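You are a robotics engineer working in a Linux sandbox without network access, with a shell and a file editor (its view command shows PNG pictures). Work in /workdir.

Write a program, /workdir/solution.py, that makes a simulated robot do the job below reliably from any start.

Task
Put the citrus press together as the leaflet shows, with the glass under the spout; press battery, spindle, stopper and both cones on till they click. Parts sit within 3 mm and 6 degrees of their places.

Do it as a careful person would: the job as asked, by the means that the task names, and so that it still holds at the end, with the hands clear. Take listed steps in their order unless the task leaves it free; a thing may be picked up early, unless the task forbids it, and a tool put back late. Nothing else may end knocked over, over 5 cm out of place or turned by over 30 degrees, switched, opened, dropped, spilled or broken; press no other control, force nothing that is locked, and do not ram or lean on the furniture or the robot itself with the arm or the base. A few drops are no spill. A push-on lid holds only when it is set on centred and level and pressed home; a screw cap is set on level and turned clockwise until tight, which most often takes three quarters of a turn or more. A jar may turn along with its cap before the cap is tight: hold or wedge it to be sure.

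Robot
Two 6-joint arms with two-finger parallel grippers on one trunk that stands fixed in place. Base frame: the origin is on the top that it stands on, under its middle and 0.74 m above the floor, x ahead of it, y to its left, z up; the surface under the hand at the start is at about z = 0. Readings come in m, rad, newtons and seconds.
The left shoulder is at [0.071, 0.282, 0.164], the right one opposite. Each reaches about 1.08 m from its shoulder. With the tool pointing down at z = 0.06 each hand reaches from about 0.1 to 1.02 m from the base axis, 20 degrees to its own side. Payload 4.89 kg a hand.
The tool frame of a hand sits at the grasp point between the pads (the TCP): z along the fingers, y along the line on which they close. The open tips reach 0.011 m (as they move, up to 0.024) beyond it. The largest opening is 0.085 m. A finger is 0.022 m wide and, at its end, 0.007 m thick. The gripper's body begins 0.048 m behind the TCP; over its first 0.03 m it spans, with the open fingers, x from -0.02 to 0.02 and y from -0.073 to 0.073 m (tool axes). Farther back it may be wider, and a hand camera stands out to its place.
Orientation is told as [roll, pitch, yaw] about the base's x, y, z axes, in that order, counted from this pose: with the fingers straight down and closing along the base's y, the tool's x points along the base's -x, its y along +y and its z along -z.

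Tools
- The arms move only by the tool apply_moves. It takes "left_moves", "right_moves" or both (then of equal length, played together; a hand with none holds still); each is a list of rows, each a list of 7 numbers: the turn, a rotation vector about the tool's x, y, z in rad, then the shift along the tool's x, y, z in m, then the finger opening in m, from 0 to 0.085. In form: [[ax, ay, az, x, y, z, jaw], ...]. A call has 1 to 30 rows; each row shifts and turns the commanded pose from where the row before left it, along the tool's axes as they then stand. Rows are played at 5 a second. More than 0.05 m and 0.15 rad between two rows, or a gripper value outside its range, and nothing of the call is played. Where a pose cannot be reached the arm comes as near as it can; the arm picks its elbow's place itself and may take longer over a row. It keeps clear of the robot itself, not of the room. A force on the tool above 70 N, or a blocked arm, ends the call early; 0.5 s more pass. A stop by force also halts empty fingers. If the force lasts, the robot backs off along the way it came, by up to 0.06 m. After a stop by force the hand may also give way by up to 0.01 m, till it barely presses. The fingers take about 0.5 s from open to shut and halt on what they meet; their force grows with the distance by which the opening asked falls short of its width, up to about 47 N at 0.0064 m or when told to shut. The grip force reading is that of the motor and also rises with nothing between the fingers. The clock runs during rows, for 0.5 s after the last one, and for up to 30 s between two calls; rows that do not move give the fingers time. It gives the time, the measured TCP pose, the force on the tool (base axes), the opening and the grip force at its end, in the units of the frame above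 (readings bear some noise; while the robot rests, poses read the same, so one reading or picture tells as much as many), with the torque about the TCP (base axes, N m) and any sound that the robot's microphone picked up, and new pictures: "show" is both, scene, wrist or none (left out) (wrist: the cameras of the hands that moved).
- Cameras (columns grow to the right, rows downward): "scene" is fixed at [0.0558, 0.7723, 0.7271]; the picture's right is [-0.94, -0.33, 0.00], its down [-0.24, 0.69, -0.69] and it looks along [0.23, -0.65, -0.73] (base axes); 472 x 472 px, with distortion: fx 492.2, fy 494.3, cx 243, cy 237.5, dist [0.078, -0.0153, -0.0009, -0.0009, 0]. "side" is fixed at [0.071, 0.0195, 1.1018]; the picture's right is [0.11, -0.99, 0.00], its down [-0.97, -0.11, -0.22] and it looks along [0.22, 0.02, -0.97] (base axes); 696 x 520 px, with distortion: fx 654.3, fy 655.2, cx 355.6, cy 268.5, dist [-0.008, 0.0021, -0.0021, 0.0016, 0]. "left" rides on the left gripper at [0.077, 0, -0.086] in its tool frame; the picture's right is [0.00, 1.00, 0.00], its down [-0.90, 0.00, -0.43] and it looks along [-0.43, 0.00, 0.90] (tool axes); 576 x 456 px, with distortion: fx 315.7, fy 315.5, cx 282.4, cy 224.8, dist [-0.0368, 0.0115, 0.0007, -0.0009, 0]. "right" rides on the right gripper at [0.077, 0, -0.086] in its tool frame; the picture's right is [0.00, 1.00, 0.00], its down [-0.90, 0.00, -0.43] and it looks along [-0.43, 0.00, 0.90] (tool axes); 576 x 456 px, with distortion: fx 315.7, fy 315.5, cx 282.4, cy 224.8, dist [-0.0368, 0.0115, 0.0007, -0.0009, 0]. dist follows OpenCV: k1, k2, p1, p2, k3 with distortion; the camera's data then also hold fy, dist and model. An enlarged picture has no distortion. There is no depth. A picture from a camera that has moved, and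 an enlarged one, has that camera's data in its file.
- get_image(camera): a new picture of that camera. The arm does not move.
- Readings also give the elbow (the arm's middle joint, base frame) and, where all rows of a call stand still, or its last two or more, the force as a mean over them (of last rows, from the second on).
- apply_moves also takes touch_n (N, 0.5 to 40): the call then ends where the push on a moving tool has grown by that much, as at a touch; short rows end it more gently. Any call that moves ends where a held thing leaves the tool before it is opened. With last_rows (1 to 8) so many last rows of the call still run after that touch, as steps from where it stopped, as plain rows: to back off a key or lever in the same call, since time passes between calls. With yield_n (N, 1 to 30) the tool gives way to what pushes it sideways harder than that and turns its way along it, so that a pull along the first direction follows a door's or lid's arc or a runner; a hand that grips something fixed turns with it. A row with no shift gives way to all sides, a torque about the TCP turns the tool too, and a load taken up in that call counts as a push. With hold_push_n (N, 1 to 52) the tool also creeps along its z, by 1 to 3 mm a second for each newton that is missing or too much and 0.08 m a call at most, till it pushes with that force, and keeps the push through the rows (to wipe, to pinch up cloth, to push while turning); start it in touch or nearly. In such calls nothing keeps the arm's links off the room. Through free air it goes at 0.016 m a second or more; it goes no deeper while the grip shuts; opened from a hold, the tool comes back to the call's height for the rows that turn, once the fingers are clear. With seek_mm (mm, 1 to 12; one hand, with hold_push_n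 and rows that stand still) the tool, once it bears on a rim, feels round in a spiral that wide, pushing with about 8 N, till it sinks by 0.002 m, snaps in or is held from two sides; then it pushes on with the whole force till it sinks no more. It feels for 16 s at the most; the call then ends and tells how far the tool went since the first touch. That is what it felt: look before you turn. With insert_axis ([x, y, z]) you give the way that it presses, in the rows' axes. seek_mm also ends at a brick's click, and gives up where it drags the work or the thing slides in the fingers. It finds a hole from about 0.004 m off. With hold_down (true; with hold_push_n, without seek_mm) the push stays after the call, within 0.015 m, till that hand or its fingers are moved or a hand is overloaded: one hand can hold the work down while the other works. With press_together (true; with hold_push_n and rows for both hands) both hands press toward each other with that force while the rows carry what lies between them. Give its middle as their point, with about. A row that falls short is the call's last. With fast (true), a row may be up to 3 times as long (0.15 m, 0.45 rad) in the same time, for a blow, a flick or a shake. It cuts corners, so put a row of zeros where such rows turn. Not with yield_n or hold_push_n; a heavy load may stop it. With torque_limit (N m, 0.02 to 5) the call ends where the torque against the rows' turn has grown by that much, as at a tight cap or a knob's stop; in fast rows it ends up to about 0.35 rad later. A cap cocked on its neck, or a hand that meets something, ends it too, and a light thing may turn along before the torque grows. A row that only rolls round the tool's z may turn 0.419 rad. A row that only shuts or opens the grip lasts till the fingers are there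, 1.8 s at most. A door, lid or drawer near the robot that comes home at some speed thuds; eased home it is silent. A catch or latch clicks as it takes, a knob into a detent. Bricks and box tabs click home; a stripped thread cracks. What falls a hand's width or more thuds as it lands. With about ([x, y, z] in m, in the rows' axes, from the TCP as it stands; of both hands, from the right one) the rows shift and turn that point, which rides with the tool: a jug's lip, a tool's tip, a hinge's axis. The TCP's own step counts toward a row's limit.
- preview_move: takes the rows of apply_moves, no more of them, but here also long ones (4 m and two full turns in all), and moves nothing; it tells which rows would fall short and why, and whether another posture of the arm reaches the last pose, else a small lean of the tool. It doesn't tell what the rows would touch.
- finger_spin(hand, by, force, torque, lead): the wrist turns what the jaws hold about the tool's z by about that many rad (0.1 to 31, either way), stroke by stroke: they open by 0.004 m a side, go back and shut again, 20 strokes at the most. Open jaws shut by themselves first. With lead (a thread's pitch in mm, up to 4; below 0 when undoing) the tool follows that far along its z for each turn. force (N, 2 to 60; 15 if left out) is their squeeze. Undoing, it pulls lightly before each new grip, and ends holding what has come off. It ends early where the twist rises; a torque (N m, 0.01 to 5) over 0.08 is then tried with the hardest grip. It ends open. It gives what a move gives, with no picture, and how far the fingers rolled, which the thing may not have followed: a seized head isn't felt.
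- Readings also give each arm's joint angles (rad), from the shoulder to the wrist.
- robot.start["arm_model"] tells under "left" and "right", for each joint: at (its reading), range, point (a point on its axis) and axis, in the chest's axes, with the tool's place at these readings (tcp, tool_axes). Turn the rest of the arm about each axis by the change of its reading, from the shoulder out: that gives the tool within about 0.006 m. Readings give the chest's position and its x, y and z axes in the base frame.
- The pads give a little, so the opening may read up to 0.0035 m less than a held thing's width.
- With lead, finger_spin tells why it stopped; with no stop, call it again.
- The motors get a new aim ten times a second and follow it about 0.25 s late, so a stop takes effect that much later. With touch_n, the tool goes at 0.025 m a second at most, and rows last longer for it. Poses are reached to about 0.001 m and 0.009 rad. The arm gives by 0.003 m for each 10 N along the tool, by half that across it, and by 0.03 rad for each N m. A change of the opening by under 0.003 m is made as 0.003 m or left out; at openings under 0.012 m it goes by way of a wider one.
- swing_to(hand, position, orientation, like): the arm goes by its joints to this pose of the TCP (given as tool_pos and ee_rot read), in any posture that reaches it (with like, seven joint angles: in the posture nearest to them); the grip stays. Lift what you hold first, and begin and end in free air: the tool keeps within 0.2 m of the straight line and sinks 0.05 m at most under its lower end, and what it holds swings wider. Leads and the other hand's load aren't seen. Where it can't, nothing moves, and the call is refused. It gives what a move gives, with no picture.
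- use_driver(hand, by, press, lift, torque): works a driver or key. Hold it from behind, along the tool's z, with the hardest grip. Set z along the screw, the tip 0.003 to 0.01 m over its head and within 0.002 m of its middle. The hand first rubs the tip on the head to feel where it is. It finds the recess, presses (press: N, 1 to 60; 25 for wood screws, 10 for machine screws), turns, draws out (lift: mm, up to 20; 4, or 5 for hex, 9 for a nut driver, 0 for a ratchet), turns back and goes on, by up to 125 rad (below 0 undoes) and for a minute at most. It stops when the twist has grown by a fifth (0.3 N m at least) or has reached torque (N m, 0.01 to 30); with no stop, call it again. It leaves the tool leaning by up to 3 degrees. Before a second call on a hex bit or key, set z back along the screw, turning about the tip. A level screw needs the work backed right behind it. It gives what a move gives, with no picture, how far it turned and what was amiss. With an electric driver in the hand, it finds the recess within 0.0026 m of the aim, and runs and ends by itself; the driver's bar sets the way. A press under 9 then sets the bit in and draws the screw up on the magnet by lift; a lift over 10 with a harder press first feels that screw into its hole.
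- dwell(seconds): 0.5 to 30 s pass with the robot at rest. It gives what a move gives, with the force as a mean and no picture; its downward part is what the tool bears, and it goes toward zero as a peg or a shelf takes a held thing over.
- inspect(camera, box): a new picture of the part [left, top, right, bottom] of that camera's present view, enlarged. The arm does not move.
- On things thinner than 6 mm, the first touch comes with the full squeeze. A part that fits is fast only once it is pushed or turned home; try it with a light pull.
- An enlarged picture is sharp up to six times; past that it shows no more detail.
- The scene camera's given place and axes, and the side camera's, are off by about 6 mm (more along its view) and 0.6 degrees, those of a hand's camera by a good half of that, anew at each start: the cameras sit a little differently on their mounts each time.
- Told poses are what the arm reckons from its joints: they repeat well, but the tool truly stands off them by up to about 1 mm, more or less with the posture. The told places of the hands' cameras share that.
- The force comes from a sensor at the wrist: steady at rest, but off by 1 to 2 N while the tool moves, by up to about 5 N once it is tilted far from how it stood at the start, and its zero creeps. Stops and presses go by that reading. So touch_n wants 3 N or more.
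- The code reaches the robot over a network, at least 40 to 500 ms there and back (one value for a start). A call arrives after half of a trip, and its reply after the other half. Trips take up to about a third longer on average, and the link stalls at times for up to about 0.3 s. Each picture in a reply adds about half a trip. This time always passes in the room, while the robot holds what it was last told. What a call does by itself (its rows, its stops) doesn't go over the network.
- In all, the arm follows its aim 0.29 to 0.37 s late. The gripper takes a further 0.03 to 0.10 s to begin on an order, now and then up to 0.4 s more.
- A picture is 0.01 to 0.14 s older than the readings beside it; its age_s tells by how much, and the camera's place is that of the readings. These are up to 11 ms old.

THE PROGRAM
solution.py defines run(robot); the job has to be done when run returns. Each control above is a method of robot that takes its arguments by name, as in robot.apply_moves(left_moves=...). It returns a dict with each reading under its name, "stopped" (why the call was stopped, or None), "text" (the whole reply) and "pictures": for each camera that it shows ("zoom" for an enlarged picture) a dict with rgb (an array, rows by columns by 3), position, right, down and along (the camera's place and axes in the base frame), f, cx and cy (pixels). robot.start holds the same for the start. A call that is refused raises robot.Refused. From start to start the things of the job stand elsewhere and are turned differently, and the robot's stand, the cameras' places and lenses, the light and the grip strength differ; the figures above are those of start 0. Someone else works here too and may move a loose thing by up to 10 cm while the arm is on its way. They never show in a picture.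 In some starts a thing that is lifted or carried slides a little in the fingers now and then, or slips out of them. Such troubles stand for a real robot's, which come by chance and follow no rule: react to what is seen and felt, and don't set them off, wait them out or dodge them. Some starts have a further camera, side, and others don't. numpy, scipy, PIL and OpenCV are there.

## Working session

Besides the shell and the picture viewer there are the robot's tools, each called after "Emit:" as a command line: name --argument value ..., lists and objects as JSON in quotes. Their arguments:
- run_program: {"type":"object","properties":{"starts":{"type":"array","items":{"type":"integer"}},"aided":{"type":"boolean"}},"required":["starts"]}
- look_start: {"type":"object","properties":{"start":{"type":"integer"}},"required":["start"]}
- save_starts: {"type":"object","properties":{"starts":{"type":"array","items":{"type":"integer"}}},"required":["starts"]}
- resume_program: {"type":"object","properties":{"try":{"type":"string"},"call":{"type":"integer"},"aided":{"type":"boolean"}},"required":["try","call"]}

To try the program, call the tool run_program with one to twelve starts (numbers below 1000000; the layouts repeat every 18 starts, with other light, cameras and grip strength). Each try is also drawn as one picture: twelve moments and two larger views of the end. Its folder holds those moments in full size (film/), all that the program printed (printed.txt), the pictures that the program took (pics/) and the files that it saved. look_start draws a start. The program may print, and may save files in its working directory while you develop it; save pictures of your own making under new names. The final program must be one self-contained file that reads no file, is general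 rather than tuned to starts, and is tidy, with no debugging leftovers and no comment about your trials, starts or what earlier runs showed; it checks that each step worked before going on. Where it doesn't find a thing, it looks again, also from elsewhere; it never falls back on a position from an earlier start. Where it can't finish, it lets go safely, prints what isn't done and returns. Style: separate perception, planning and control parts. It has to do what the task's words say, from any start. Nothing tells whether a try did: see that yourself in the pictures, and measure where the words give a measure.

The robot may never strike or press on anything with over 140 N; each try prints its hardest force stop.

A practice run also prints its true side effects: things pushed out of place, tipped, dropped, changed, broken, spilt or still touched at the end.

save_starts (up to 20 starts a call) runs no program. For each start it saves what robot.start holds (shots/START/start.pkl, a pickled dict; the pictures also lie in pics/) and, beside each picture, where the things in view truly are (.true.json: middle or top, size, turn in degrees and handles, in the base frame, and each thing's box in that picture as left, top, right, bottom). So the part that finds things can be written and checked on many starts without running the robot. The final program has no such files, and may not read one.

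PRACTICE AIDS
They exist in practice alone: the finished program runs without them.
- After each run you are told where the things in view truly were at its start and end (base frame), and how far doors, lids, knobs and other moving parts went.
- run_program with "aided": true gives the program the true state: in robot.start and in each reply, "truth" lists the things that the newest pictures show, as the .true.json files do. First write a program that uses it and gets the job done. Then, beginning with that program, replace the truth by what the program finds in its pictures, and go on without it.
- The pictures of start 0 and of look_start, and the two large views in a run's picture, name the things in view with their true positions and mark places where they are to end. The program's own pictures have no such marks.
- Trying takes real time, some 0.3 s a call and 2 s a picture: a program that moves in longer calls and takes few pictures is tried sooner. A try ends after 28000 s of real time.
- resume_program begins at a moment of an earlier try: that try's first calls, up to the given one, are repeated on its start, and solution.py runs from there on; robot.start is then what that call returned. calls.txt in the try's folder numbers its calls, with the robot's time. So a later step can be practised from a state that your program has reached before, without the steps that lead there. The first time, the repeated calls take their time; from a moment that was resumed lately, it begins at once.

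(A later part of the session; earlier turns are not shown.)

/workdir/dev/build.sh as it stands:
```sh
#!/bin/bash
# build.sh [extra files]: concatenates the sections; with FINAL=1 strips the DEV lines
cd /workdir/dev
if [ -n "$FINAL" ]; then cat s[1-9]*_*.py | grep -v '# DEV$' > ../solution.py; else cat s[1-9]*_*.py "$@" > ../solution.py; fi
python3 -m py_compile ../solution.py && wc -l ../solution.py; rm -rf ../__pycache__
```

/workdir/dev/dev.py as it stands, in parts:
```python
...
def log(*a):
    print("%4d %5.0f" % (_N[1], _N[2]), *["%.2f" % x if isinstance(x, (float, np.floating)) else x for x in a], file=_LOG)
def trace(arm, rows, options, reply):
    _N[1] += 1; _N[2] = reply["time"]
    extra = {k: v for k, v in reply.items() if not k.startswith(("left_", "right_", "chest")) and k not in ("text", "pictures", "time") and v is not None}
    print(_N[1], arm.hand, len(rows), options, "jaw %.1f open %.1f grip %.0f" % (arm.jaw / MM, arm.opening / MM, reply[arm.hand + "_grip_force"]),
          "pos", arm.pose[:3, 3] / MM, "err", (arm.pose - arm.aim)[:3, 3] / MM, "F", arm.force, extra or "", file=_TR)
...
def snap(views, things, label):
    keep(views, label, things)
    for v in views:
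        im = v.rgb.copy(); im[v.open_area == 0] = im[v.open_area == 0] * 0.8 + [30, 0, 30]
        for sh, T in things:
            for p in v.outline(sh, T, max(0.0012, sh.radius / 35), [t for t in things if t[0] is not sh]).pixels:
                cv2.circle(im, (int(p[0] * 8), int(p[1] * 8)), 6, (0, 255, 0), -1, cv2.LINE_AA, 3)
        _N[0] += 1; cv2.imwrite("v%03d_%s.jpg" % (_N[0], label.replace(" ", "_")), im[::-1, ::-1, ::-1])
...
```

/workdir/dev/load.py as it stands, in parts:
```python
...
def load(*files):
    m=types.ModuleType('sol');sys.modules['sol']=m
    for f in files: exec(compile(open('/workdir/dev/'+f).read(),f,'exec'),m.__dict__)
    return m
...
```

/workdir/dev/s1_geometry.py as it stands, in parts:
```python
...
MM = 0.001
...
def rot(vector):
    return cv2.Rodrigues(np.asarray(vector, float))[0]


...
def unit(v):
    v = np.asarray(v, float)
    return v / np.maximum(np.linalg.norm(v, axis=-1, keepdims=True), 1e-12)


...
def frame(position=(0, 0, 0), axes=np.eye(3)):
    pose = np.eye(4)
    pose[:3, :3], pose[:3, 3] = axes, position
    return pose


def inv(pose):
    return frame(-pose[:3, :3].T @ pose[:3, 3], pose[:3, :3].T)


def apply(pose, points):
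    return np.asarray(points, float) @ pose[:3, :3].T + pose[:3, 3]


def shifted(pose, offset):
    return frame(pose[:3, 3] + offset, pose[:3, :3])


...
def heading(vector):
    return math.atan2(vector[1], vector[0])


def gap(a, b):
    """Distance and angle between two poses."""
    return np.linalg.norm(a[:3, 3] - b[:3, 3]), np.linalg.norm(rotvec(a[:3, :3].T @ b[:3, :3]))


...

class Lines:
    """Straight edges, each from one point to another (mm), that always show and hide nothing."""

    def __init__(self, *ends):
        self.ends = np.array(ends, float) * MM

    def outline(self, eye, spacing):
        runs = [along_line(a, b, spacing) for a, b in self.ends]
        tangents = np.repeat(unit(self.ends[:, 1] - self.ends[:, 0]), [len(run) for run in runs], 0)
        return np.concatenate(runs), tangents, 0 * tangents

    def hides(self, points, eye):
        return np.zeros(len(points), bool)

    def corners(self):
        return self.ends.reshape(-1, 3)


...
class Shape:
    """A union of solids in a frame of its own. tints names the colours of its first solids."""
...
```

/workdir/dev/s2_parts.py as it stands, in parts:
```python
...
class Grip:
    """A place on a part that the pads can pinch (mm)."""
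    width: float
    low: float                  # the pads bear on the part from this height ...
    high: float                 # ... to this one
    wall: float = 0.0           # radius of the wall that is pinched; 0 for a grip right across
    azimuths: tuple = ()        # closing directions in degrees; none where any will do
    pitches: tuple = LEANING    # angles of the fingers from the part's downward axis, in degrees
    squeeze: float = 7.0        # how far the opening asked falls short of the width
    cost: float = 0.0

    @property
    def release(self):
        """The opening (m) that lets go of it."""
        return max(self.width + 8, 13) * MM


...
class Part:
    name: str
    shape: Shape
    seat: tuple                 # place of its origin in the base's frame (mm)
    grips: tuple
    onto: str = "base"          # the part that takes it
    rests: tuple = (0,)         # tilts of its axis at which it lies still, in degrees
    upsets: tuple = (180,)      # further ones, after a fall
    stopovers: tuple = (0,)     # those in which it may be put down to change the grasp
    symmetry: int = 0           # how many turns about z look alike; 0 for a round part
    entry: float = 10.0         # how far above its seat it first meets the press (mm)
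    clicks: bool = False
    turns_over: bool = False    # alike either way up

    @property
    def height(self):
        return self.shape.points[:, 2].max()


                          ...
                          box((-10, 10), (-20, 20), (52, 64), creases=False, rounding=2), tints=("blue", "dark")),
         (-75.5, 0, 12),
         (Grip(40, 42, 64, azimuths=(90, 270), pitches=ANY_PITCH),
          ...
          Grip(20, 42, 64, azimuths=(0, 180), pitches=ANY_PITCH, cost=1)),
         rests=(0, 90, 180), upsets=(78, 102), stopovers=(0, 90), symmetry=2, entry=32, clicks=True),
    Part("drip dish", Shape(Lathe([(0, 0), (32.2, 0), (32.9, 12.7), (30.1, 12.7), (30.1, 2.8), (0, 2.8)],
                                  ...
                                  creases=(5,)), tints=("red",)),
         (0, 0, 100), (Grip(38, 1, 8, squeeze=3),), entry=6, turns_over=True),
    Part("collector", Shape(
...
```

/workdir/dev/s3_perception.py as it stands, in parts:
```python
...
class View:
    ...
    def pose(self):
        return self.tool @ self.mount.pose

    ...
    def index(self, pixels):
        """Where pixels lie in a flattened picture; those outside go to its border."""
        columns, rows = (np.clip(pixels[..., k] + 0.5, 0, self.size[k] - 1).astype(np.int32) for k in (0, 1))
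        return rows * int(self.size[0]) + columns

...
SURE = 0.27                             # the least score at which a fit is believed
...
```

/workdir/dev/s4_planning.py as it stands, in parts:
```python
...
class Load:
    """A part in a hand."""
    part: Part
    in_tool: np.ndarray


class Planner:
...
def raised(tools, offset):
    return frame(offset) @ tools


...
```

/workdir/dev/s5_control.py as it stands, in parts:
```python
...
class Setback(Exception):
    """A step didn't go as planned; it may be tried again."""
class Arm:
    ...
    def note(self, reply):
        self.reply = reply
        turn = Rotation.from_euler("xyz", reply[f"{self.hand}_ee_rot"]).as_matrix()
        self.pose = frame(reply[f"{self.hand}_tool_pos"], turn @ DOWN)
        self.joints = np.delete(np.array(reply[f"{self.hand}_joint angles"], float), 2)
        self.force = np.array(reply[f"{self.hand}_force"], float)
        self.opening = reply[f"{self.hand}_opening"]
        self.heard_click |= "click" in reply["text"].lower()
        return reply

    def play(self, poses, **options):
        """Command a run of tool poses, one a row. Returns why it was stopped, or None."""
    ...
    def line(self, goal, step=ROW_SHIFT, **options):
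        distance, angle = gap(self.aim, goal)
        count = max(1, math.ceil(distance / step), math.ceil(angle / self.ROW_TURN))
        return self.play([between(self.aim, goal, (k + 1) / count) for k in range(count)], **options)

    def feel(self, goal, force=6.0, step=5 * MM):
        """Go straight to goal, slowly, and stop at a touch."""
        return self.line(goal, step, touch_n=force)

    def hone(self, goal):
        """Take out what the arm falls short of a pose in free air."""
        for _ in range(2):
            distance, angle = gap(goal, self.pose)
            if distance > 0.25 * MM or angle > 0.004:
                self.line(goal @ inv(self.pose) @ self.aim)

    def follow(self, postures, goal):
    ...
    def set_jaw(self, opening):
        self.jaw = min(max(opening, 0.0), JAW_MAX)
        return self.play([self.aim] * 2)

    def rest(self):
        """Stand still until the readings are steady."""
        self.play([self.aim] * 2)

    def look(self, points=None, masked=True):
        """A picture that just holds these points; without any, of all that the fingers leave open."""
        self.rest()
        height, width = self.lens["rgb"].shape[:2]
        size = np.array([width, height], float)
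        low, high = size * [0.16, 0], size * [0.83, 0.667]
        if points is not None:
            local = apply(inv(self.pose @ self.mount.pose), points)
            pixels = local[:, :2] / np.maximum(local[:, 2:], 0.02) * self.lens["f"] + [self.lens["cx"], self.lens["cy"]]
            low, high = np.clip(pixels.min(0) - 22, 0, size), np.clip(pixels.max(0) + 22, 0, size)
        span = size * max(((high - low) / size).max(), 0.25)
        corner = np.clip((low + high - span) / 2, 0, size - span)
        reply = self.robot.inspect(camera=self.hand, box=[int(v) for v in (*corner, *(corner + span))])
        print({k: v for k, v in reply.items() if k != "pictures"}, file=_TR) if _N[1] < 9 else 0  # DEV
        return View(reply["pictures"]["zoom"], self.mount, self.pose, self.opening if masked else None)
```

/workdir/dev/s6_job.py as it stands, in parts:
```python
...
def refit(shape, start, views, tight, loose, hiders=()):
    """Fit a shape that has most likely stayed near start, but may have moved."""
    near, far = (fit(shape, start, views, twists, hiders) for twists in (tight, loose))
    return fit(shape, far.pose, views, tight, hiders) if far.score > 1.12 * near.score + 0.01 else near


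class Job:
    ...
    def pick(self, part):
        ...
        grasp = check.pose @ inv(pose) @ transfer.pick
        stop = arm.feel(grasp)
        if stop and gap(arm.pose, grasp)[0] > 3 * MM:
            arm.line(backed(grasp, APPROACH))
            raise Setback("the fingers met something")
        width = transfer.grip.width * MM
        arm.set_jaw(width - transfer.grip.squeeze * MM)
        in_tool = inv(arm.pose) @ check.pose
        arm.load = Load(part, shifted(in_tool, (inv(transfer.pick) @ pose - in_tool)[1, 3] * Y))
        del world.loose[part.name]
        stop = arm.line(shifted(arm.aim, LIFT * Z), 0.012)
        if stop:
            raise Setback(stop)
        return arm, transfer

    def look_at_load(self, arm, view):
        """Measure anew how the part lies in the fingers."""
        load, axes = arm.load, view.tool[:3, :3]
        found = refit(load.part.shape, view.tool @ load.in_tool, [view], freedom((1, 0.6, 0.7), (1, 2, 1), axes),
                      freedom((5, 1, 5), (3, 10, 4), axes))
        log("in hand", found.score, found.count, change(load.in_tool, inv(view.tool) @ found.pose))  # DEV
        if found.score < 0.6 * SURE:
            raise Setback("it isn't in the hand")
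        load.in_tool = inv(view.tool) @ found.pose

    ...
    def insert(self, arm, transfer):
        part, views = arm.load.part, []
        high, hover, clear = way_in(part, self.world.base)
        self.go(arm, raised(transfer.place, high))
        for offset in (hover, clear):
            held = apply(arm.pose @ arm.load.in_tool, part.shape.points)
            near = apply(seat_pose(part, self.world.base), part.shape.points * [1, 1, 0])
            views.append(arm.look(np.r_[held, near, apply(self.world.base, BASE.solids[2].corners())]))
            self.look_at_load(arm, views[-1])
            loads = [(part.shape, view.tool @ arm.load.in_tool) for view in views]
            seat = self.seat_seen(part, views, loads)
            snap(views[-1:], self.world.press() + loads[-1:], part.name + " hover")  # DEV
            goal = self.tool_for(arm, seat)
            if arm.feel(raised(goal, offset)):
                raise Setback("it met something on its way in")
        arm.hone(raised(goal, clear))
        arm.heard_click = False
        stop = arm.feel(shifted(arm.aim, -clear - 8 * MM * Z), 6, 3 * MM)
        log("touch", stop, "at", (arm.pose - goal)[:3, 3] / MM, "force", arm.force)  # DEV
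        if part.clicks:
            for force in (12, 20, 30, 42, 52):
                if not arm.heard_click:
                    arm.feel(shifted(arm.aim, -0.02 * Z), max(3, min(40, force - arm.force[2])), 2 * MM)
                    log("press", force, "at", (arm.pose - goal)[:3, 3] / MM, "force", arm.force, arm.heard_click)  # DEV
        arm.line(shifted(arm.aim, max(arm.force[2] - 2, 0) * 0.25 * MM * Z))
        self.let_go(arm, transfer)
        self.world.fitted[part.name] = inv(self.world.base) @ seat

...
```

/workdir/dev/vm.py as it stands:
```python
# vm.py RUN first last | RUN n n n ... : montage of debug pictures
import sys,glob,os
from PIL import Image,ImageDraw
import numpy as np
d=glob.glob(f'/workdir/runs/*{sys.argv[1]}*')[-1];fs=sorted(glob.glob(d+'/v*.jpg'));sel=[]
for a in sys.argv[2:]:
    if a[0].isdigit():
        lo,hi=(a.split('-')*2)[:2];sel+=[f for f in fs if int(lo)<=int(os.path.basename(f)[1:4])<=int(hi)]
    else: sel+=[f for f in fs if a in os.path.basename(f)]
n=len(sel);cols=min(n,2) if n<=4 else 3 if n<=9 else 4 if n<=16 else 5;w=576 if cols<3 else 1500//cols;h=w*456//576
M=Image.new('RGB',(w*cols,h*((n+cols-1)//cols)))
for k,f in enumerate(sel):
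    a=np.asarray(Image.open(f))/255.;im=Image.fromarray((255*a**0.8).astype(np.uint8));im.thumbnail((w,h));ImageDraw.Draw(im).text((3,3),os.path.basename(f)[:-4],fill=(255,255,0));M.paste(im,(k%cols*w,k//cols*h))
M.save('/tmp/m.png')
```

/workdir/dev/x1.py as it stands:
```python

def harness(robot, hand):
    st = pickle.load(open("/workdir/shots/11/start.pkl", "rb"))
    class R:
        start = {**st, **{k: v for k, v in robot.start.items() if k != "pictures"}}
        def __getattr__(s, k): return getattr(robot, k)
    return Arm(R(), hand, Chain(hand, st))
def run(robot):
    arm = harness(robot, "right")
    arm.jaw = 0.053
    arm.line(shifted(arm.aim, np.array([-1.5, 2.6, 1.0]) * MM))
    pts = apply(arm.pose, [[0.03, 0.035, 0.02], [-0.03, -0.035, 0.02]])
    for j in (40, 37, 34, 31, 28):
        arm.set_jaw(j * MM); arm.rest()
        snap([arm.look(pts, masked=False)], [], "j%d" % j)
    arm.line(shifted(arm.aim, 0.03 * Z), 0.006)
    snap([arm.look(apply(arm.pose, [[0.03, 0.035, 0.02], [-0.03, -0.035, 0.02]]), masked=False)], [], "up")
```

View /tmp/m.png

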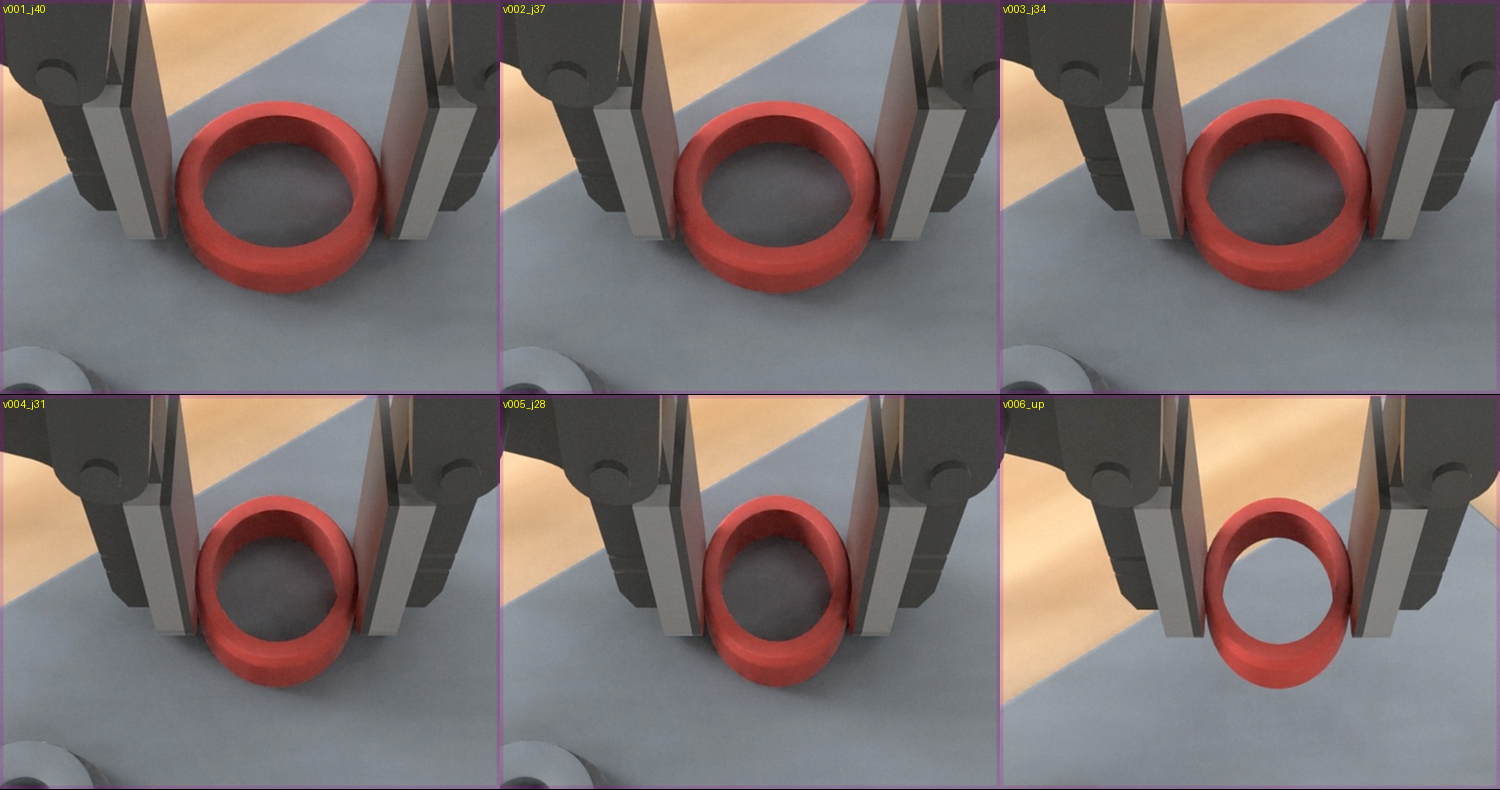

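```bash
cd /workdir/dev && python3 - <<'E'
s=open('s1_geometry.py').read()
s=s.replace('''class Lines:''','''class Oval:
    """A solid squeezed along y to a share of its width."""

    def __init__(self, solid, share):
        self.solid, self.scale = solid, np.array([1, share, 1])

    def outline(self, eye, spacing):
        places, tangents, normals = self.solid.outline(eye / self.scale, spacing)
        return places * self.scale, unit(tangents * self.scale), unit(normals / self.scale)

    def hides(self, points, eye):
        return self.solid.hides(points / self.scale, eye / self.scale)

    def corners(self):
        return self.solid.corners() * self.scale


class Lines:''')
open('s1_geometry.py','w').write(s)
s=open('s2_parts.py').read()
s=s.replace("(-75.5, 0, 12),","(-75.5, 0, 15),").replace("symmetry=2, entry=32","symmetry=2, entry=29")
s=s.replace("squeeze: float = 7.0 ","squeeze: float = 10.0")
s=s.replace("(Grip(38, 1, 8, squeeze=3),), entry=6, turns_over=True)","(Grip(38, 1, 8, squeeze=6),), entry=6, turns_over=True, soft=True)")
s=s.replace('''    turns_over: bool = False    # alike either way up
''','''    turns_over: bool = False    # alike either way up
    soft: bool = False          # goes oval in the grip, and round again when let go at its entry
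''')
open('s2_parts.py','w').write(s)
s=open('s4_planning.py').read()
s=s.replace('''    part: Part
    in_tool: np.ndarray
''','''    part: Part
    shape: Shape
    in_tool: np.ndarray
''')
open('s4_planning.py','w').write(s)
s=open('s5_control.py').read()
s=s.replace('''self.heard_click |= "click" in reply["text"].lower()''','''self.heard_click |= any(word in str(reply.get("heard")) for word in ("snap", "click"))''')
s=s.replace('''        self.play([self.aim] * 2)

    def look''','''        self.play([self.aim] * 2)
        self.aim = self.pose

    def look''')
s=s.replace('''        for _ in range(2):
            distance, angle = gap(goal, self.pose)
            if distance > 0.25 * MM or angle > 0.004:
                self.line(goal @ inv(self.pose) @ self.aim)
''','''        for _ in range(3):
            distance, angle = gap(goal, self.pose)
            if distance > 0.3 * MM or angle > 0.005:
                self.aim = self.pose
                self.play([goal] * 2)
        self.aim = self.pose
''')
s=s.replace('''        print({k: v for k, v in reply.items() if k != "pictures"}, file=_TR) if _N[1] < 9 else 0  # DEV
''','')
open('s5_control.py','w').write(s)
s=open('s6_job.py').read()
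s=s.replace('''        arm.load = Load(part, shifted(in_tool, (inv(transfer.pick) @ pose - in_tool)[1, 3] * Y))
''','''        in_tool = shifted(in_tool, (inv(transfer.pick) @ pose - in_tool)[1, 3] * Y)
        shape = part.shape
        if part.soft:
            shape = Shape(Oval(shape.solids[0], arm.opening / width), tints=shape.tints)
            in_tool = in_tool @ frame(axes=rot((heading(in_tool[1, :3]) - np.pi / 2) * Z))
        arm.load = Load(part, shape, in_tool)
''')
s=s.replace("found = refit(load.part.shape, view.tool","found = refit(load.shape, view.tool")
s=s.replace("loads = [(part.shape, view.tool","loads = [(arm.load.shape, view.tool")
s=s.replace('''        stop = arm.feel(shifted(arm.aim, -clear - 8 * MM * Z), 6, 3 * MM)
        log("touch", stop, "at",''','''        stop = arm.feel(raised(goal, (part.entry + 0.3 if part.soft else -8) * MM * Z), 6, 3 * MM)
        log("touch", bool(stop), "at",''')
s=s.replace("for force in (12, 20, 30, 42, 52):","for force in (15, 25, 40, 40):")
s=s.replace("max(3, min(40, force - arm.force[2])), 2 * MM)","force, 2 * MM)")
s=s.replace('''        arm.line(shifted(arm.aim, max(arm.force[2] - 2, 0) * 0.25 * MM * Z))
''','')
s=s.replace('''        if found.score < 0.6 * SURE:
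            raise Setback("it isn't in the hand")''','''        if found.score < 0.3 * SURE:
            snap([view], [(load.shape, found.pose)], "lost")  # DEV
            raise Setback("it isn't in the hand")''')
open('s6_job.py','w').write(s)
s=open('dev.py').read()
s=s.replace('''not k.startswith(("left_", "right_", "chest")) and k not in ("text", "pictures", "time") and v is not None}''','''not k.startswith(("left", "right", "chest", "stopped ")) and k not in ("text", "pictures", "time") and v is not None}
    if "stopped" in extra: extra["stopped"] = extra["stopped"].replace("the force on the tool changed by as much as was asked; the commanded pose now lies on the row's line, as far along as the tool got", "touch")''')
open('dev.py','w').write(s)
E
./build.sh dev.py
```

```text
1829 ../solution.py
```

Emit:
run_program --starts '[29]'

```text
start 29: the program ran to its end; ended at 393 s after 193 calls; force stops 0; side effects: none; picture: runs/010_start29/film.png
truly, at the start (base frame, m): citrus press base middle [0.297, -0.076, 0.053], turned 158.0 degrees; drip dish middle [0.243, -0.37, 0.015], turned -127.0 degrees; juice glass middle [0.455, -0.466, 0.044], turned 130.0 degrees; seal ring middle [0.243, 0.276, 0.013], turned 138.0 degrees; juice collector middle [0.38, 0.15, 0.025], turned -179.0 degrees; pulp sieve middle [0.4, 0.305, 0.022], turned -108.0 degrees; dust cover middle [0.402, -0.291, 0.039], turned -90.0 degrees; battery middle [0.27, -0.489, 0.04], turned -90.0 degrees; drive spindle middle [0.298, 0.243, 0.016], turned 23.0 degrees; spout stopper middle [0.257, 0.062, 0.02], turned -90.0 degrees; small cone middle [0.305, -0.242, 0.027], turned 92.0 degrees; large cone middle [0.204, -0.265, 0.03], turned -136.0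 degrees; citrus press leaflet middle [0.587, -0.107, 0.133], turned -91.0 degrees; citrus press parts board middle [0.338, 0.204, 0.011], turned -89.0 degrees; citrus press parts board middle [0.34, -0.377, 0.004], turned -90.0 degrees
truly, at the end (base frame, m): citrus press base middle [0.297, -0.076, 0.053], turned 158.0 degrees; drip dish middle [0.224, -0.046, 0.019], turned 3.0 degrees; juice glass middle [0.224, -0.046, 0.051], turned 165.0 degrees; seal ring middle [0.243, 0.276, 0.013], turned 138.0 degrees; juice collector middle [0.38, 0.149, 0.025], turned -179.0 degrees; pulp sieve middle [0.4, 0.305, 0.022], turned -108.0 degrees; dust cover middle [0.402, -0.291, 0.039], turned -90.0 degrees; battery middle [0.385, -0.113, 0.075], turned -23.0 degrees; drive spindle middle [0.317, -0.084, 0.119], turned 59.0 degrees; spout stopper middle [0.257, 0.061, 0.02], turned -90.0 degrees; small cone middle [0.305, -0.242, 0.027], turned 92.0 degrees; large cone middle [0.204, -0.265, 0.03], turned -136.0 degrees; citrus press leaflet middle [0.587, -0.107, 0.133], turned -91.0 degrees; citrus press parts board middle [0.338, 0.204, 0.011], turned -89.0 degrees; citrus press parts board middle [0.34, -0.377, 0.004], turned -90.0 degrees
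Not done: it isn't in the hand
```

```bash
cd /workdir && sed -n '16,32p;55,100p' runs/010_start29/log.txt; sed -n '37,58p' runs/010_start29/trace.txt | cut -c1-200;  tail -9 runs/010_start29/trace.txt | cut -c1-200; python3 dev/vm.py 010 battery_hover battery_seated ring_pre lost
```

```text
  31    71 ===== battery
  35   112 close look 0.42 [ 269.79 -488.85    8.22] tilt 0.0 yaw 90.2 d[ 0.6 -0.1  0.3] r[ 0.  -0.   0.5]
  35   112 plan right 0.9 w40 open 55 tilt 10/10 seat
  37   120 pre-grasp 0.72 d[-0.1  0.6 -0.4] r[ 0.   0.  -0.2]
  42   131 in hand 0.57 65 d[-0.   0.3  0.3] r[-0.1  0.4  0. ]
  42   131 base 0.64 92 d[-0.2 -0.3  0.1] r[ 0.  0. -0.]
  44   136 in hand 0.44 65 d[0.  0.1 0.2] r[-0.1  0.2  0. ]
  44   136 base 0.60 149 d[0.1 0.1 0. ] r[ 0.  0. -0.]
  49   143 touch True at [ 0.5  -0.47 27.86] force [-0.1 -0.1  0.6]
  50   144 press 15 at [ 0.8  -0.27 27.86] force [ 0.  -0.5  1. ] False
  51   146 press 25 at [ 0.7  -0.27 27.76] force [ 0.3 -0.1  0.6] False
  52   149 press 40 at [ 0.8  -0.17 26.76] force [ 0.  -0.4 -0.9] False
  53   152 press 40 at [ 1.   -0.07 26.46] force [0.  0.  0.1] False
  59   167 seated 0.13 [-76.2    1.22  16.25] tilt 8.1 yaw -0.2
  59   167 ===== drip dish
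  64   184 close look 0.72 [ 243.39 -369.83    7.  ] tilt 0.0 yaw -0.0 d[ 1.  -0.2 -1.5] r[-0. -0.  0.]
  64   184 plan left 3.4 w66 open 81 tilt 8/8 seat
 116   320 pre-grasp 0.61 d[-0.8 -0.2  0. ] r[ 0.  -0.  -0.3]
 121   333 in hand 0.61 65 d[ 1.1 -0.  -0.1] r[-0.  -0.1  0.1]
 121   333 base 0.72 70 d[-0.3  1.1 -1.9] r[0.  0.  0.1]
 123   337 in hand 0.66 66 d[ 0.2  0.1 -0.5] r[-0.   0.3  0.1]
 123   337 base 0.68 188 d[ 0.4  0.2 -0.4] r[0. 0. 0.]
 128   346 touch True at [ 0.06 -0.71  0.78] force [3.8 3.3 2.6]
 129   347 press 15 at [-0.34 -0.91 -0.62] force [3.7 3.1 2.3] True
 135   359 seated 0.70 [-0.13  0.14 87.86] tilt 0.0 yaw 0.0
 135   359 ===== seal ring
 140   377 close look 0.73 [243.74 275.76   8.6 ] tilt 0.0 yaw -0.0 d[ 0.4 -0.2  0.8] r[ 0.  0. -0.]
 140   377 plan right 2.3 w38 open 53 tilt 0/0 seat
 142   381 pre-grasp 0.74 d[-0.3 -0.1 -0.3] r[ 0. -0.  0.]
 147   393 in hand 0.01 166 d[ 0.2 -0.1  0.1] r[0.  0.6 0. ]
 147   393 real time 363.42
37 right 2 {} jaw 55.0 open 55.3 grip 0 pos [ 269.5 -497.6  115.5] err [-0.31  0.78  0.24] F [-0.7  0.7 -0.4] 
38 right 10 {'touch_n': 6.0} jaw 55.0 open 55.3 grip 0 pos [ 269.1 -489.8   70.2] err [-0.61  0.14 -0.34] F [-0.1  0.3 -0.3] 
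39 right 2 {} jaw 30.0 open 39.9 grip 40 pos [ 269.1 -489.8   70.5] err [-0.61  0.14 -0.04] F [-0.8  0.2  0.3] 
40 right 6 {} jaw 30.0 open 39.9 grip 40 pos [ 269.2 -489.9  129.8] err [-0.51  0.04 -0.74] F [-0.5  0.  -2.3] 
41 right 10 {} jaw 30.0 open 39.9 grip 41 pos [ 409.3 -122.8  152.1] err [-1.51  0.79 -1.99] F [-0.1 -0.5 -1.2] 
42 right 2 {} jaw 30.0 open 39.9 grip 40 pos [ 409.3 -123.2  152.1] err [-1.51  0.39 -1.99] F [ 0.  -0.7 -1.4] 
43 right 8 {'touch_n': 6.0} jaw 30.0 open 39.9 grip 40 pos [ 392.3 -115.7  117.6] err [0.84 0.36 0.16] F [ 0.1 -0.4 -1. ] 
44 right 2 {} jaw 30.0 open 39.9 grip 40 pos [ 392.3 -115.8  117.6] err [0.84 0.26 0.16] F [ 0.1 -0.3 -0.6] 
45 right 2 {'touch_n': 6.0} jaw 30.0 open 39.9 grip 40 pos [ 388.  -115.1  110.1] err [-0.1  -0.47  0.46] F [ 0.5  0.  -1.1] 
46 right 2 {} jaw 30.0 open 39.9 grip 40 pos [ 387.8 -114.3  109.4] err [-0.3   0.33 -0.24] F [ 0.3 -0.1 -1. ] 
47 right 2 {} jaw 30.0 open 39.9 grip 40 pos [ 387.8 -114.3  109.3] err [-0.3   0.33 -0.34] F [ 0.1 -0.4 -1.1] 
48 right 2 {} jaw 30.0 open 39.9 grip 40 pos [ 389.  -115.1  109.9] err [ 0.9  -0.47  0.26] F [ 0.3  0.  -1.2] 
49 right 14 {'touch_n': 6} jaw 30.0 open 39.9 grip 40 pos [ 388.6 -115.1  106.5] err [ 0.5  -0.47 35.86] F [-0.1 -0.1  0.6] {'stopped': 'stopped in row 3 (right hand): touch'}
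50 right 11 {'touch_n': 15} jaw 30.0 open 39.9 grip 40 pos [ 388.9 -114.9  106.5] err [ 0.3  0.2 20. ] F [ 0.  -0.5  1. ] {'stopped': 'stopped in row 5 (right hand): touch'}
51 right 11 {'touch_n': 25} jaw 30.0 open 39.9 grip 40 pos [ 388.8 -114.9  106.4] err [-0.1  0.  19.9] F [ 0.3 -0.1  0.6] {'stopped': 'stopped in row 7 (right hand): touch'}
52 right 11 {'touch_n': 40} jaw 30.0 open 39.9 grip 40 pos [ 388.9 -114.8  105.4] err [ 0.1  0.1 19. ] F [ 0.  -0.4 -0.9] {'stopped': 'stopped in row 10 (right hand): touch'}
53 right 11 {'touch_n': 40} jaw 30.0 open 39.9 grip 40 pos [ 389.1 -114.7  105.1] err [ 0.2  0.1 19.7] F [0.  0.  0.1] {'stopped': 'stopped in row 10 (right hand): touch'}
54 right 2 {} jaw 48.0 open 48.5 grip 0 pos [ 389.1 -114.8  105.1] err [ 0.  -0.1  0. ] F [-0.3  0.  -0.1] 
55 right 4 {} jaw 48.0 open 48.5 grip 0 pos [ 395.2 -118.   149.8] err [-1.1  -0.2   0.39] F [-0.3  0.1 -0.3] 
56 right 6 {} jaw 48.0 open 48.5 grip 0 pos [362.3 -74.5 161.2] err [-0.63 -0.77  0.83] F [-0.2 -0.3  0.5] 
57 right 2 {} jaw 48.0 open 48.5 grip 0 pos [362.3 -74.6 161.2] err [-0.63 -0.87  0.83] F [-0.3 -0.4  0.3] 
58 right 28 {} jaw 48.0 open 48.5 grip 0 pos [393.8 -70.8 160.9] err [ 0.29  0.27 -0.6 ] F [ 0.8 -0.3  1.5] 
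139 right 16 {} jaw 85.0 open 84.8 grip 0 pos [279.3 276.1 120.5] err [0.01 0.1  0.86] F [ 1.6  0.4 -0.1] 
140 right 2 {} jaw 85.0 open 84.8 grip 0 pos [279.2 276.1 120.4] err [-0.09  0.1   0.76] F [1.6 0.4 0.1] 
141 right 7 {} jaw 53.0 open 52.9 grip 0 pos [243.8 275.6  78.5] err [ 0.06 -0.16 -0.8 ] F [ 0.  -0.5  0.2] 
142 right 2 {} jaw 53.0 open 52.9 grip 0 pos [244.1 275.7  78.5] err [ 0.36 -0.06 -0.8 ] F [ 0.  -0.5  0.4] 
143 right 9 {'touch_n': 6.0} jaw 53.0 open 52.9 grip 0 pos [243.4 275.7  34.7] err [-0.08  0.07  0.68] F [ 0.2 -0.3  0.1] 
144 right 2 {} jaw 32.0 open 32.5 grip 2 pos [243.3 275.7  34.3] err [-0.18  0.07  0.28] F [ 0.  -0.1  0.5] 
145 right 5 {} jaw 32.0 open 32.0 grip 0 pos [243.3 275.6  94.5] err [-0.18 -0.03  0.48] F [0.7 0.  0.3] 
146 right 13 {} jaw 32.0 open 32.0 grip 0 pos [314.1 -84.4 189.7] err [-2.23 -0.73  0.4 ] F [ 0.2 -0.1  0.6] 
147 right 2 {} jaw 32.0 open 32.0 grip 0 pos [314.1 -84.2 189.6] err [-2.23 -0.53  0.3 ] F [ 0.1 -0.4  0.6] 
```

View /tmp/m.png

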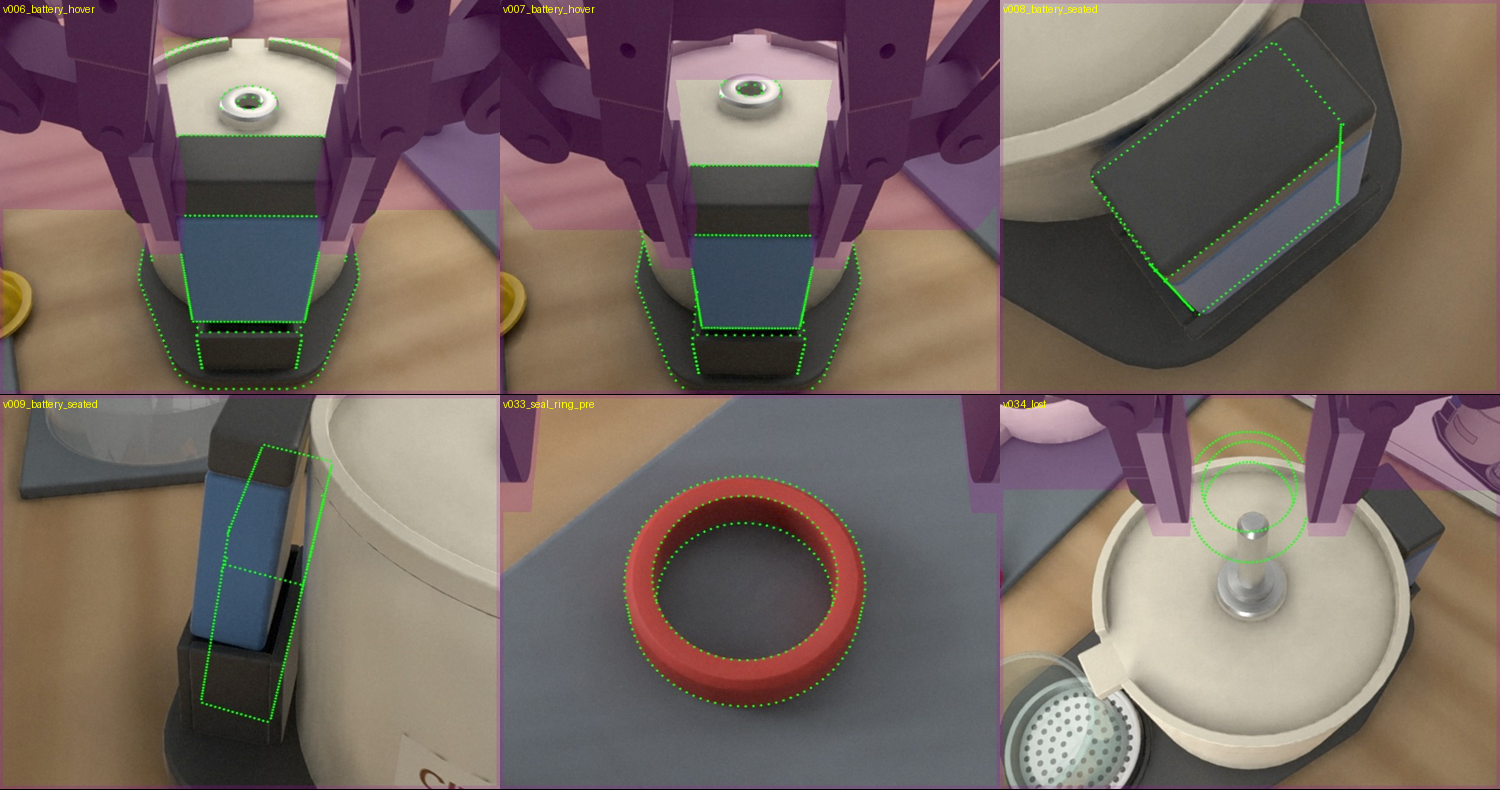

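```bash
cd /workdir && tail -8 runs/010_start29/calls.txt; python3 - <<'E'
s=open('dev/x1.py').read()
s=s[:s.index('def run')]
open('dev/h.py','w').write(s)
open('dev/x1.py','w').write('''
def run(robot):
    arm = harness(robot, "right")
    arm.jaw = 0.045
    home = arm.pose.copy()
    for dz, j, step in ((0, 32, 4), (0, 30, 12), (0, 28, 12), (0, 25, 12), (-1.5, 34, 4), (-1.5, 32, 4), (-1.5, 30, 12), (-1.5, 28, 12), (1.5, 28, 12)):
        arm.aim = arm.pose; arm.line(shifted(home, dz * MM * Z), 0.008); arm.rest()
        arm.set_jaw(j * MM); arm.rest(); a = (arm.opening / MM, arm.reply["right_grip_force"])
        arm.line(shifted(arm.aim, 0.024 * Z), step * MM)
        v = arm.look(apply(arm.pose, [[0.03, 0.035, 0.02], [-0.03, -0.035, 0.02]]), masked=False)
        log(dz, j, step, a, arm.opening / MM, arm.reply["right_grip_force"])
        snap([v], [], "dz%.1f j%d" % (dz, j))
        arm.line(shifted(home, dz * MM * Z), 0.008); arm.set_jaw(0.045)
''')
E
dev/build.sh dev.py h.py x1.py
```

```text
186 381.4 s apply_moves
187 381.6 s inspect
188 384.5 s apply_moves
189 386.0 s apply_moves
190 387.9 s apply_moves
191 391.4 s apply_moves
192 392.6 s apply_moves
193 392.8 s inspect
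1849 ../solution.py
```

Emit:
resume_program --try "010_start29" --call 188

```text
start 29: the program ran to its end; ended at 491 s after 81 calls; force stops 0; side effects: none; picture: runs/011_start29/film.png
truly, at the start (base frame, m): citrus press base middle [0.297, -0.076, 0.053], turned 158.0 degrees; drip dish middle [0.243, -0.37, 0.015], turned -127.0 degrees; juice glass middle [0.455, -0.466, 0.044], turned 130.0 degrees; seal ring middle [0.243, 0.276, 0.013], turned 138.0 degrees; juice collector middle [0.38, 0.15, 0.025], turned -179.0 degrees; pulp sieve middle [0.4, 0.305, 0.022], turned -108.0 degrees; dust cover middle [0.402, -0.291, 0.039], turned -90.0 degrees; battery middle [0.27, -0.489, 0.04], turned -90.0 degrees; drive spindle middle [0.298, 0.243, 0.016], turned 23.0 degrees; spout stopper middle [0.257, 0.062, 0.02], turned -90.0 degrees; small cone middle [0.305, -0.242, 0.027], turned 92.0 degrees; large cone middle [0.204, -0.265, 0.03], turned -136.0 degrees; citrus press leaflet middle [0.587, -0.107, 0.133], turned -91.0 degrees; citrus press parts board middle [0.338, 0.204, 0.011], turned -89.0 degrees; citrus press parts board middle [0.34, -0.377, 0.004], turned -90.0 degrees
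truly, at the end (base frame, m): citrus press base middle [0.297, -0.076, 0.053], turned 158.0 degrees; drip dish middle [0.224, -0.046, 0.019], turned 3.0 degrees; juice glass middle [0.224, -0.046, 0.051], turned 165.0 degrees; seal ring middle [0.244, 0.275, 0.013], turned 135.0 degrees; juice collector middle [0.387, 0.157, 0.025], turned 177.0 degrees; pulp sieve middle [0.419, 0.31, 0.022], turned -112.0 degrees; dust cover middle [0.402, -0.291, 0.039], turned -90.0 degrees; battery middle [0.385, -0.113, 0.075], turned -23.0 degrees; drive spindle middle [0.317, -0.084, 0.119], turned 59.0 degrees; spout stopper middle [0.258, 0.076, 0.02], turned -94.0 degrees; small cone middle [0.305, -0.242, 0.027], turned 92.0 degrees; large cone middle [0.204, -0.265, 0.03], turned -136.0 degrees; citrus press parts board middle [0.348, 0.213, 0.011], turned -93.0 degrees
```

```bash
cd /workdir && cat runs/011_start29/log.txt; head -3 runs/011_start29/trace.txt; python3 dev/vm.py 011 1-9
```

```text
   6   393 0 32 4 (32.5, 1.5) 32.00 0.00
  14   405 0 30 12 (30.4, 0.8) 30.40 1.00
  22   416 0 28 12 (26.4, 2.5) 26.40 2.40
  30   428 0 25 12 (25.2, 3.1) 25.20 2.70
  38   440 -1.50 34 4 (34.3, 0.6) 34.00 0.10
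  46   452 -1.50 32 4 (32.5, 2.8) 31.60 0.10
  54   464 -1.50 30 12 (30.8, 2.2) 30.40 1.00
  62   475 -1.50 28 12 (28.7, 1.4) 28.70 1.50
  70   486 1.50 28 12 (28.7, 3.8) 28.40 1.70
1 right 1 {} jaw 45.0 open 44.9 grip 0 pos [243.3 275.7  34.2] err [-0.1  0.  -0.4] F [0.4 0.  0.1] 
2 right 2 {} jaw 45.0 open 44.9 grip 0 pos [243.3 275.7  34.2] err [-0.1  0.  -0.4] F [ 0.3 -0.2  0.2] 
3 right 2 {} jaw 32.0 open 32.5 grip 1 pos [243.3 275.7  34.2] err [0. 0. 0.] F [0.2 0.  0.1] 
```

View /tmp/m.png

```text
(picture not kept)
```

```bash
cd /workdir && sed -n '41,58p' runs/011_start29/trace.txt | cut -c1-200
```

```text
41 right 1 {} jaw 45.0 open 45.2 grip 1 pos [243.6 275.6  29.1] err [ 0.2 -0.1 -4. ] F [-0.6 -1.9  6.6] 
42 right 2 {} jaw 45.0 open 45.2 grip 2 pos [243.6 275.6  29.1] err [ 0.2 -0.1 -4. ] F [-0.4 -1.7  6.6] 
43 right 2 {} jaw 32.0 open 32.5 grip 3 pos [243.8 275.6  31. ] err [0.2 0.  1.9] F [-0.8 -1.9  9.7] 
44 right 2 {} jaw 32.0 open 32.5 grip 3 pos [243.8 275.6  31. ] err [0.2 0.  1.9] F [-0.8 -2.1  9.7] 
45 right 6 {} jaw 32.0 open 31.6 grip 0 pos [243.2 274.6  47.7] err [-0.6 -1.  -7.3] F [-0.1 -0.3 -0.3] {'stopped': 'stopped in row 6 (right hand): the held thing left the tool; the commanded pose is 
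46 right 2 {} jaw 32.0 open 31.6 grip 0 pos [243.2 274.6  47.7] err [0. 0. 0.] F [ 0.  -0.2 -0.3] 
47 right 2 {} jaw 32.0 open 32.5 grip 3 pos [243.6 275.7  39.8] err [0.2 0.  6.7] F [-0.2 -5.  14. ] 
48 right 2 {} jaw 45.0 open 44.4 grip 0 pos [243.7 275.9  40.1] err [0.3 0.2 7. ] F [ 0.1 -0.6  0.5] 
49 right 1 {} jaw 45.0 open 44.9 grip 1 pos [243.2 275.7  29.4] err [-0.2  0.  -3.7] F [ 1.6 -1.7  7.9] 
50 right 2 {} jaw 45.0 open 44.9 grip 2 pos [243.2 275.7  29.3] err [-0.2  0.  -3.8] F [ 0.2 -1.   7.8] 
51 right 2 {} jaw 30.0 open 30.8 grip 2 pos [243.7 276.3  31.3] err [0.5 0.6 2. ] F [ 0.1 -0.5 11.3] 
52 right 2 {} jaw 30.0 open 30.8 grip 2 pos [243.7 276.3  31.3] err [0.5 0.6 2. ] F [ 0.1 -0.3 11. ] 
53 right 2 {} jaw 30.0 open 30.4 grip 1 pos [242.5 276.   50.2] err [-1.2 -0.3 -5.1] F [ 0.4  0.1 -0.7] 
54 right 2 {} jaw 30.0 open 30.4 grip 1 pos [242.6 275.8  50.1] err [-1.1 -0.5 -5.2] F [ 0.3  0.  -0.7] 
55 right 3 {} jaw 30.0 open 30.4 grip 1 pos [243.8 275.2  33. ] err [ 0.4 -0.5 -0.1] F [ 0.6 -0.1  0.8] 
56 right 2 {} jaw 45.0 open 45.2 grip 0 pos [243.7 275.3  32.8] err [ 0.3 -0.4 -0.3] F [1.1 0.2 0.9] 
57 right 1 {} jaw 45.0 open 45.2 grip 0 pos [243.5 276.2  33.5] err [0.1 0.5 0.4] F [ 0.9 -0.8  0. ] 
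58 right 2 {} jaw 45.0 open 45.2 grip 0 pos [243.5 276.2  33.4] err [0.1 0.5 0.3] F [ 1.  -0.7  0.2] 
```

```bash
cd /workdir && awk '$2>135 && $2<148' runs/010_start29/calls.txt; cat > dev/x1.py <<'E'

def run(robot):
    arm = harness(robot, "right")
    arm.jaw = 0.030
    arm.play([arm.aim] * 2, hold_push_n=30, seek_mm=4, insert_axis=(arm.aim[:3, :3].T @ -Z).tolist())
    log(arm.reply["text"])
    arm.aim = arm.pose
    arm.play([arm.aim] * 2)
    arm.play([shifted(arm.aim, 0.001 * Z)] * 2)
E
dev/build.sh dev.py h.py x1.py
```

```text
62 135.6 s apply_moves
63 135.8 s inspect
64 137.3 s apply_moves
65 138.6 s apply_moves
66 139.9 s apply_moves
67 141.3 s apply_moves
68 142.7 s apply_moves
69 144.4 s apply_moves
70 146.5 s apply_moves
1845 ../solution.py
```

Emit:
resume_program --try "010_start29" --call 68

```text
start 29: the program ran to its end; ended at 153 s after 3 calls; force stops 0; side effects: citrus battery is still touched; picture: runs/012_start29/film.png
truly, at the start (base frame, m): citrus press base middle [0.297, -0.076, 0.053], turned 158.0 degrees; drip dish middle [0.243, -0.37, 0.015], turned -127.0 degrees; juice glass middle [0.455, -0.466, 0.044], turned 130.0 degrees; seal ring middle [0.243, 0.276, 0.013], turned 138.0 degrees; juice collector middle [0.38, 0.15, 0.025], turned -179.0 degrees; pulp sieve middle [0.4, 0.305, 0.022], turned -108.0 degrees; dust cover middle [0.402, -0.291, 0.039], turned -90.0 degrees; battery middle [0.27, -0.489, 0.04], turned -90.0 degrees; drive spindle middle [0.298, 0.243, 0.016], turned 23.0 degrees; spout stopper middle [0.257, 0.062, 0.02], turned -90.0 degrees; small cone middle [0.305, -0.242, 0.027], turned 92.0 degrees; large cone middle [0.204, -0.265, 0.03], turned -136.0 degrees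; citrus press leaflet middle [0.587, -0.107, 0.133], turned -91.0 degrees; citrus press parts board middle [0.338, 0.204, 0.011], turned -89.0 degrees; citrus press parts board middle [0.34, -0.377, 0.004], turned -90.0 degrees
truly, at the end (base frame, m): citrus press base middle [0.297, -0.076, 0.053], turned 158.0 degrees; drip dish middle [0.243, -0.37, 0.015], turned -127.0 degrees; juice glass middle [0.455, -0.466, 0.044], turned 130.0 degrees; seal ring middle [0.243, 0.276, 0.013], turned 138.0 degrees; juice collector middle [0.38, 0.15, 0.025], turned -179.0 degrees; pulp sieve middle [0.4, 0.305, 0.022], turned -108.0 degrees; dust cover middle [0.402, -0.291, 0.039], turned -90.0 degrees; battery middle [0.387, -0.113, 0.047], turned -23.0 degrees; drive spindle middle [0.298, 0.243, 0.016], turned 23.0 degrees; spout stopper middle [0.257, 0.062, 0.02], turned -90.0 degrees; small cone middle [0.305, -0.242, 0.027], turned 92.0 degrees; large cone middle [0.204, -0.265, 0.03], turned -136.0 degrees; citrus press leaflet middle [0.587, -0.107, 0.133], turned -91.0 degrees; citrus press parts board middle [0.34, -0.377, 0.004], turned -90.0 degrees; citrus press parts board middle [0.338, 0.204, 0.011], turned -89.0 degrees
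```

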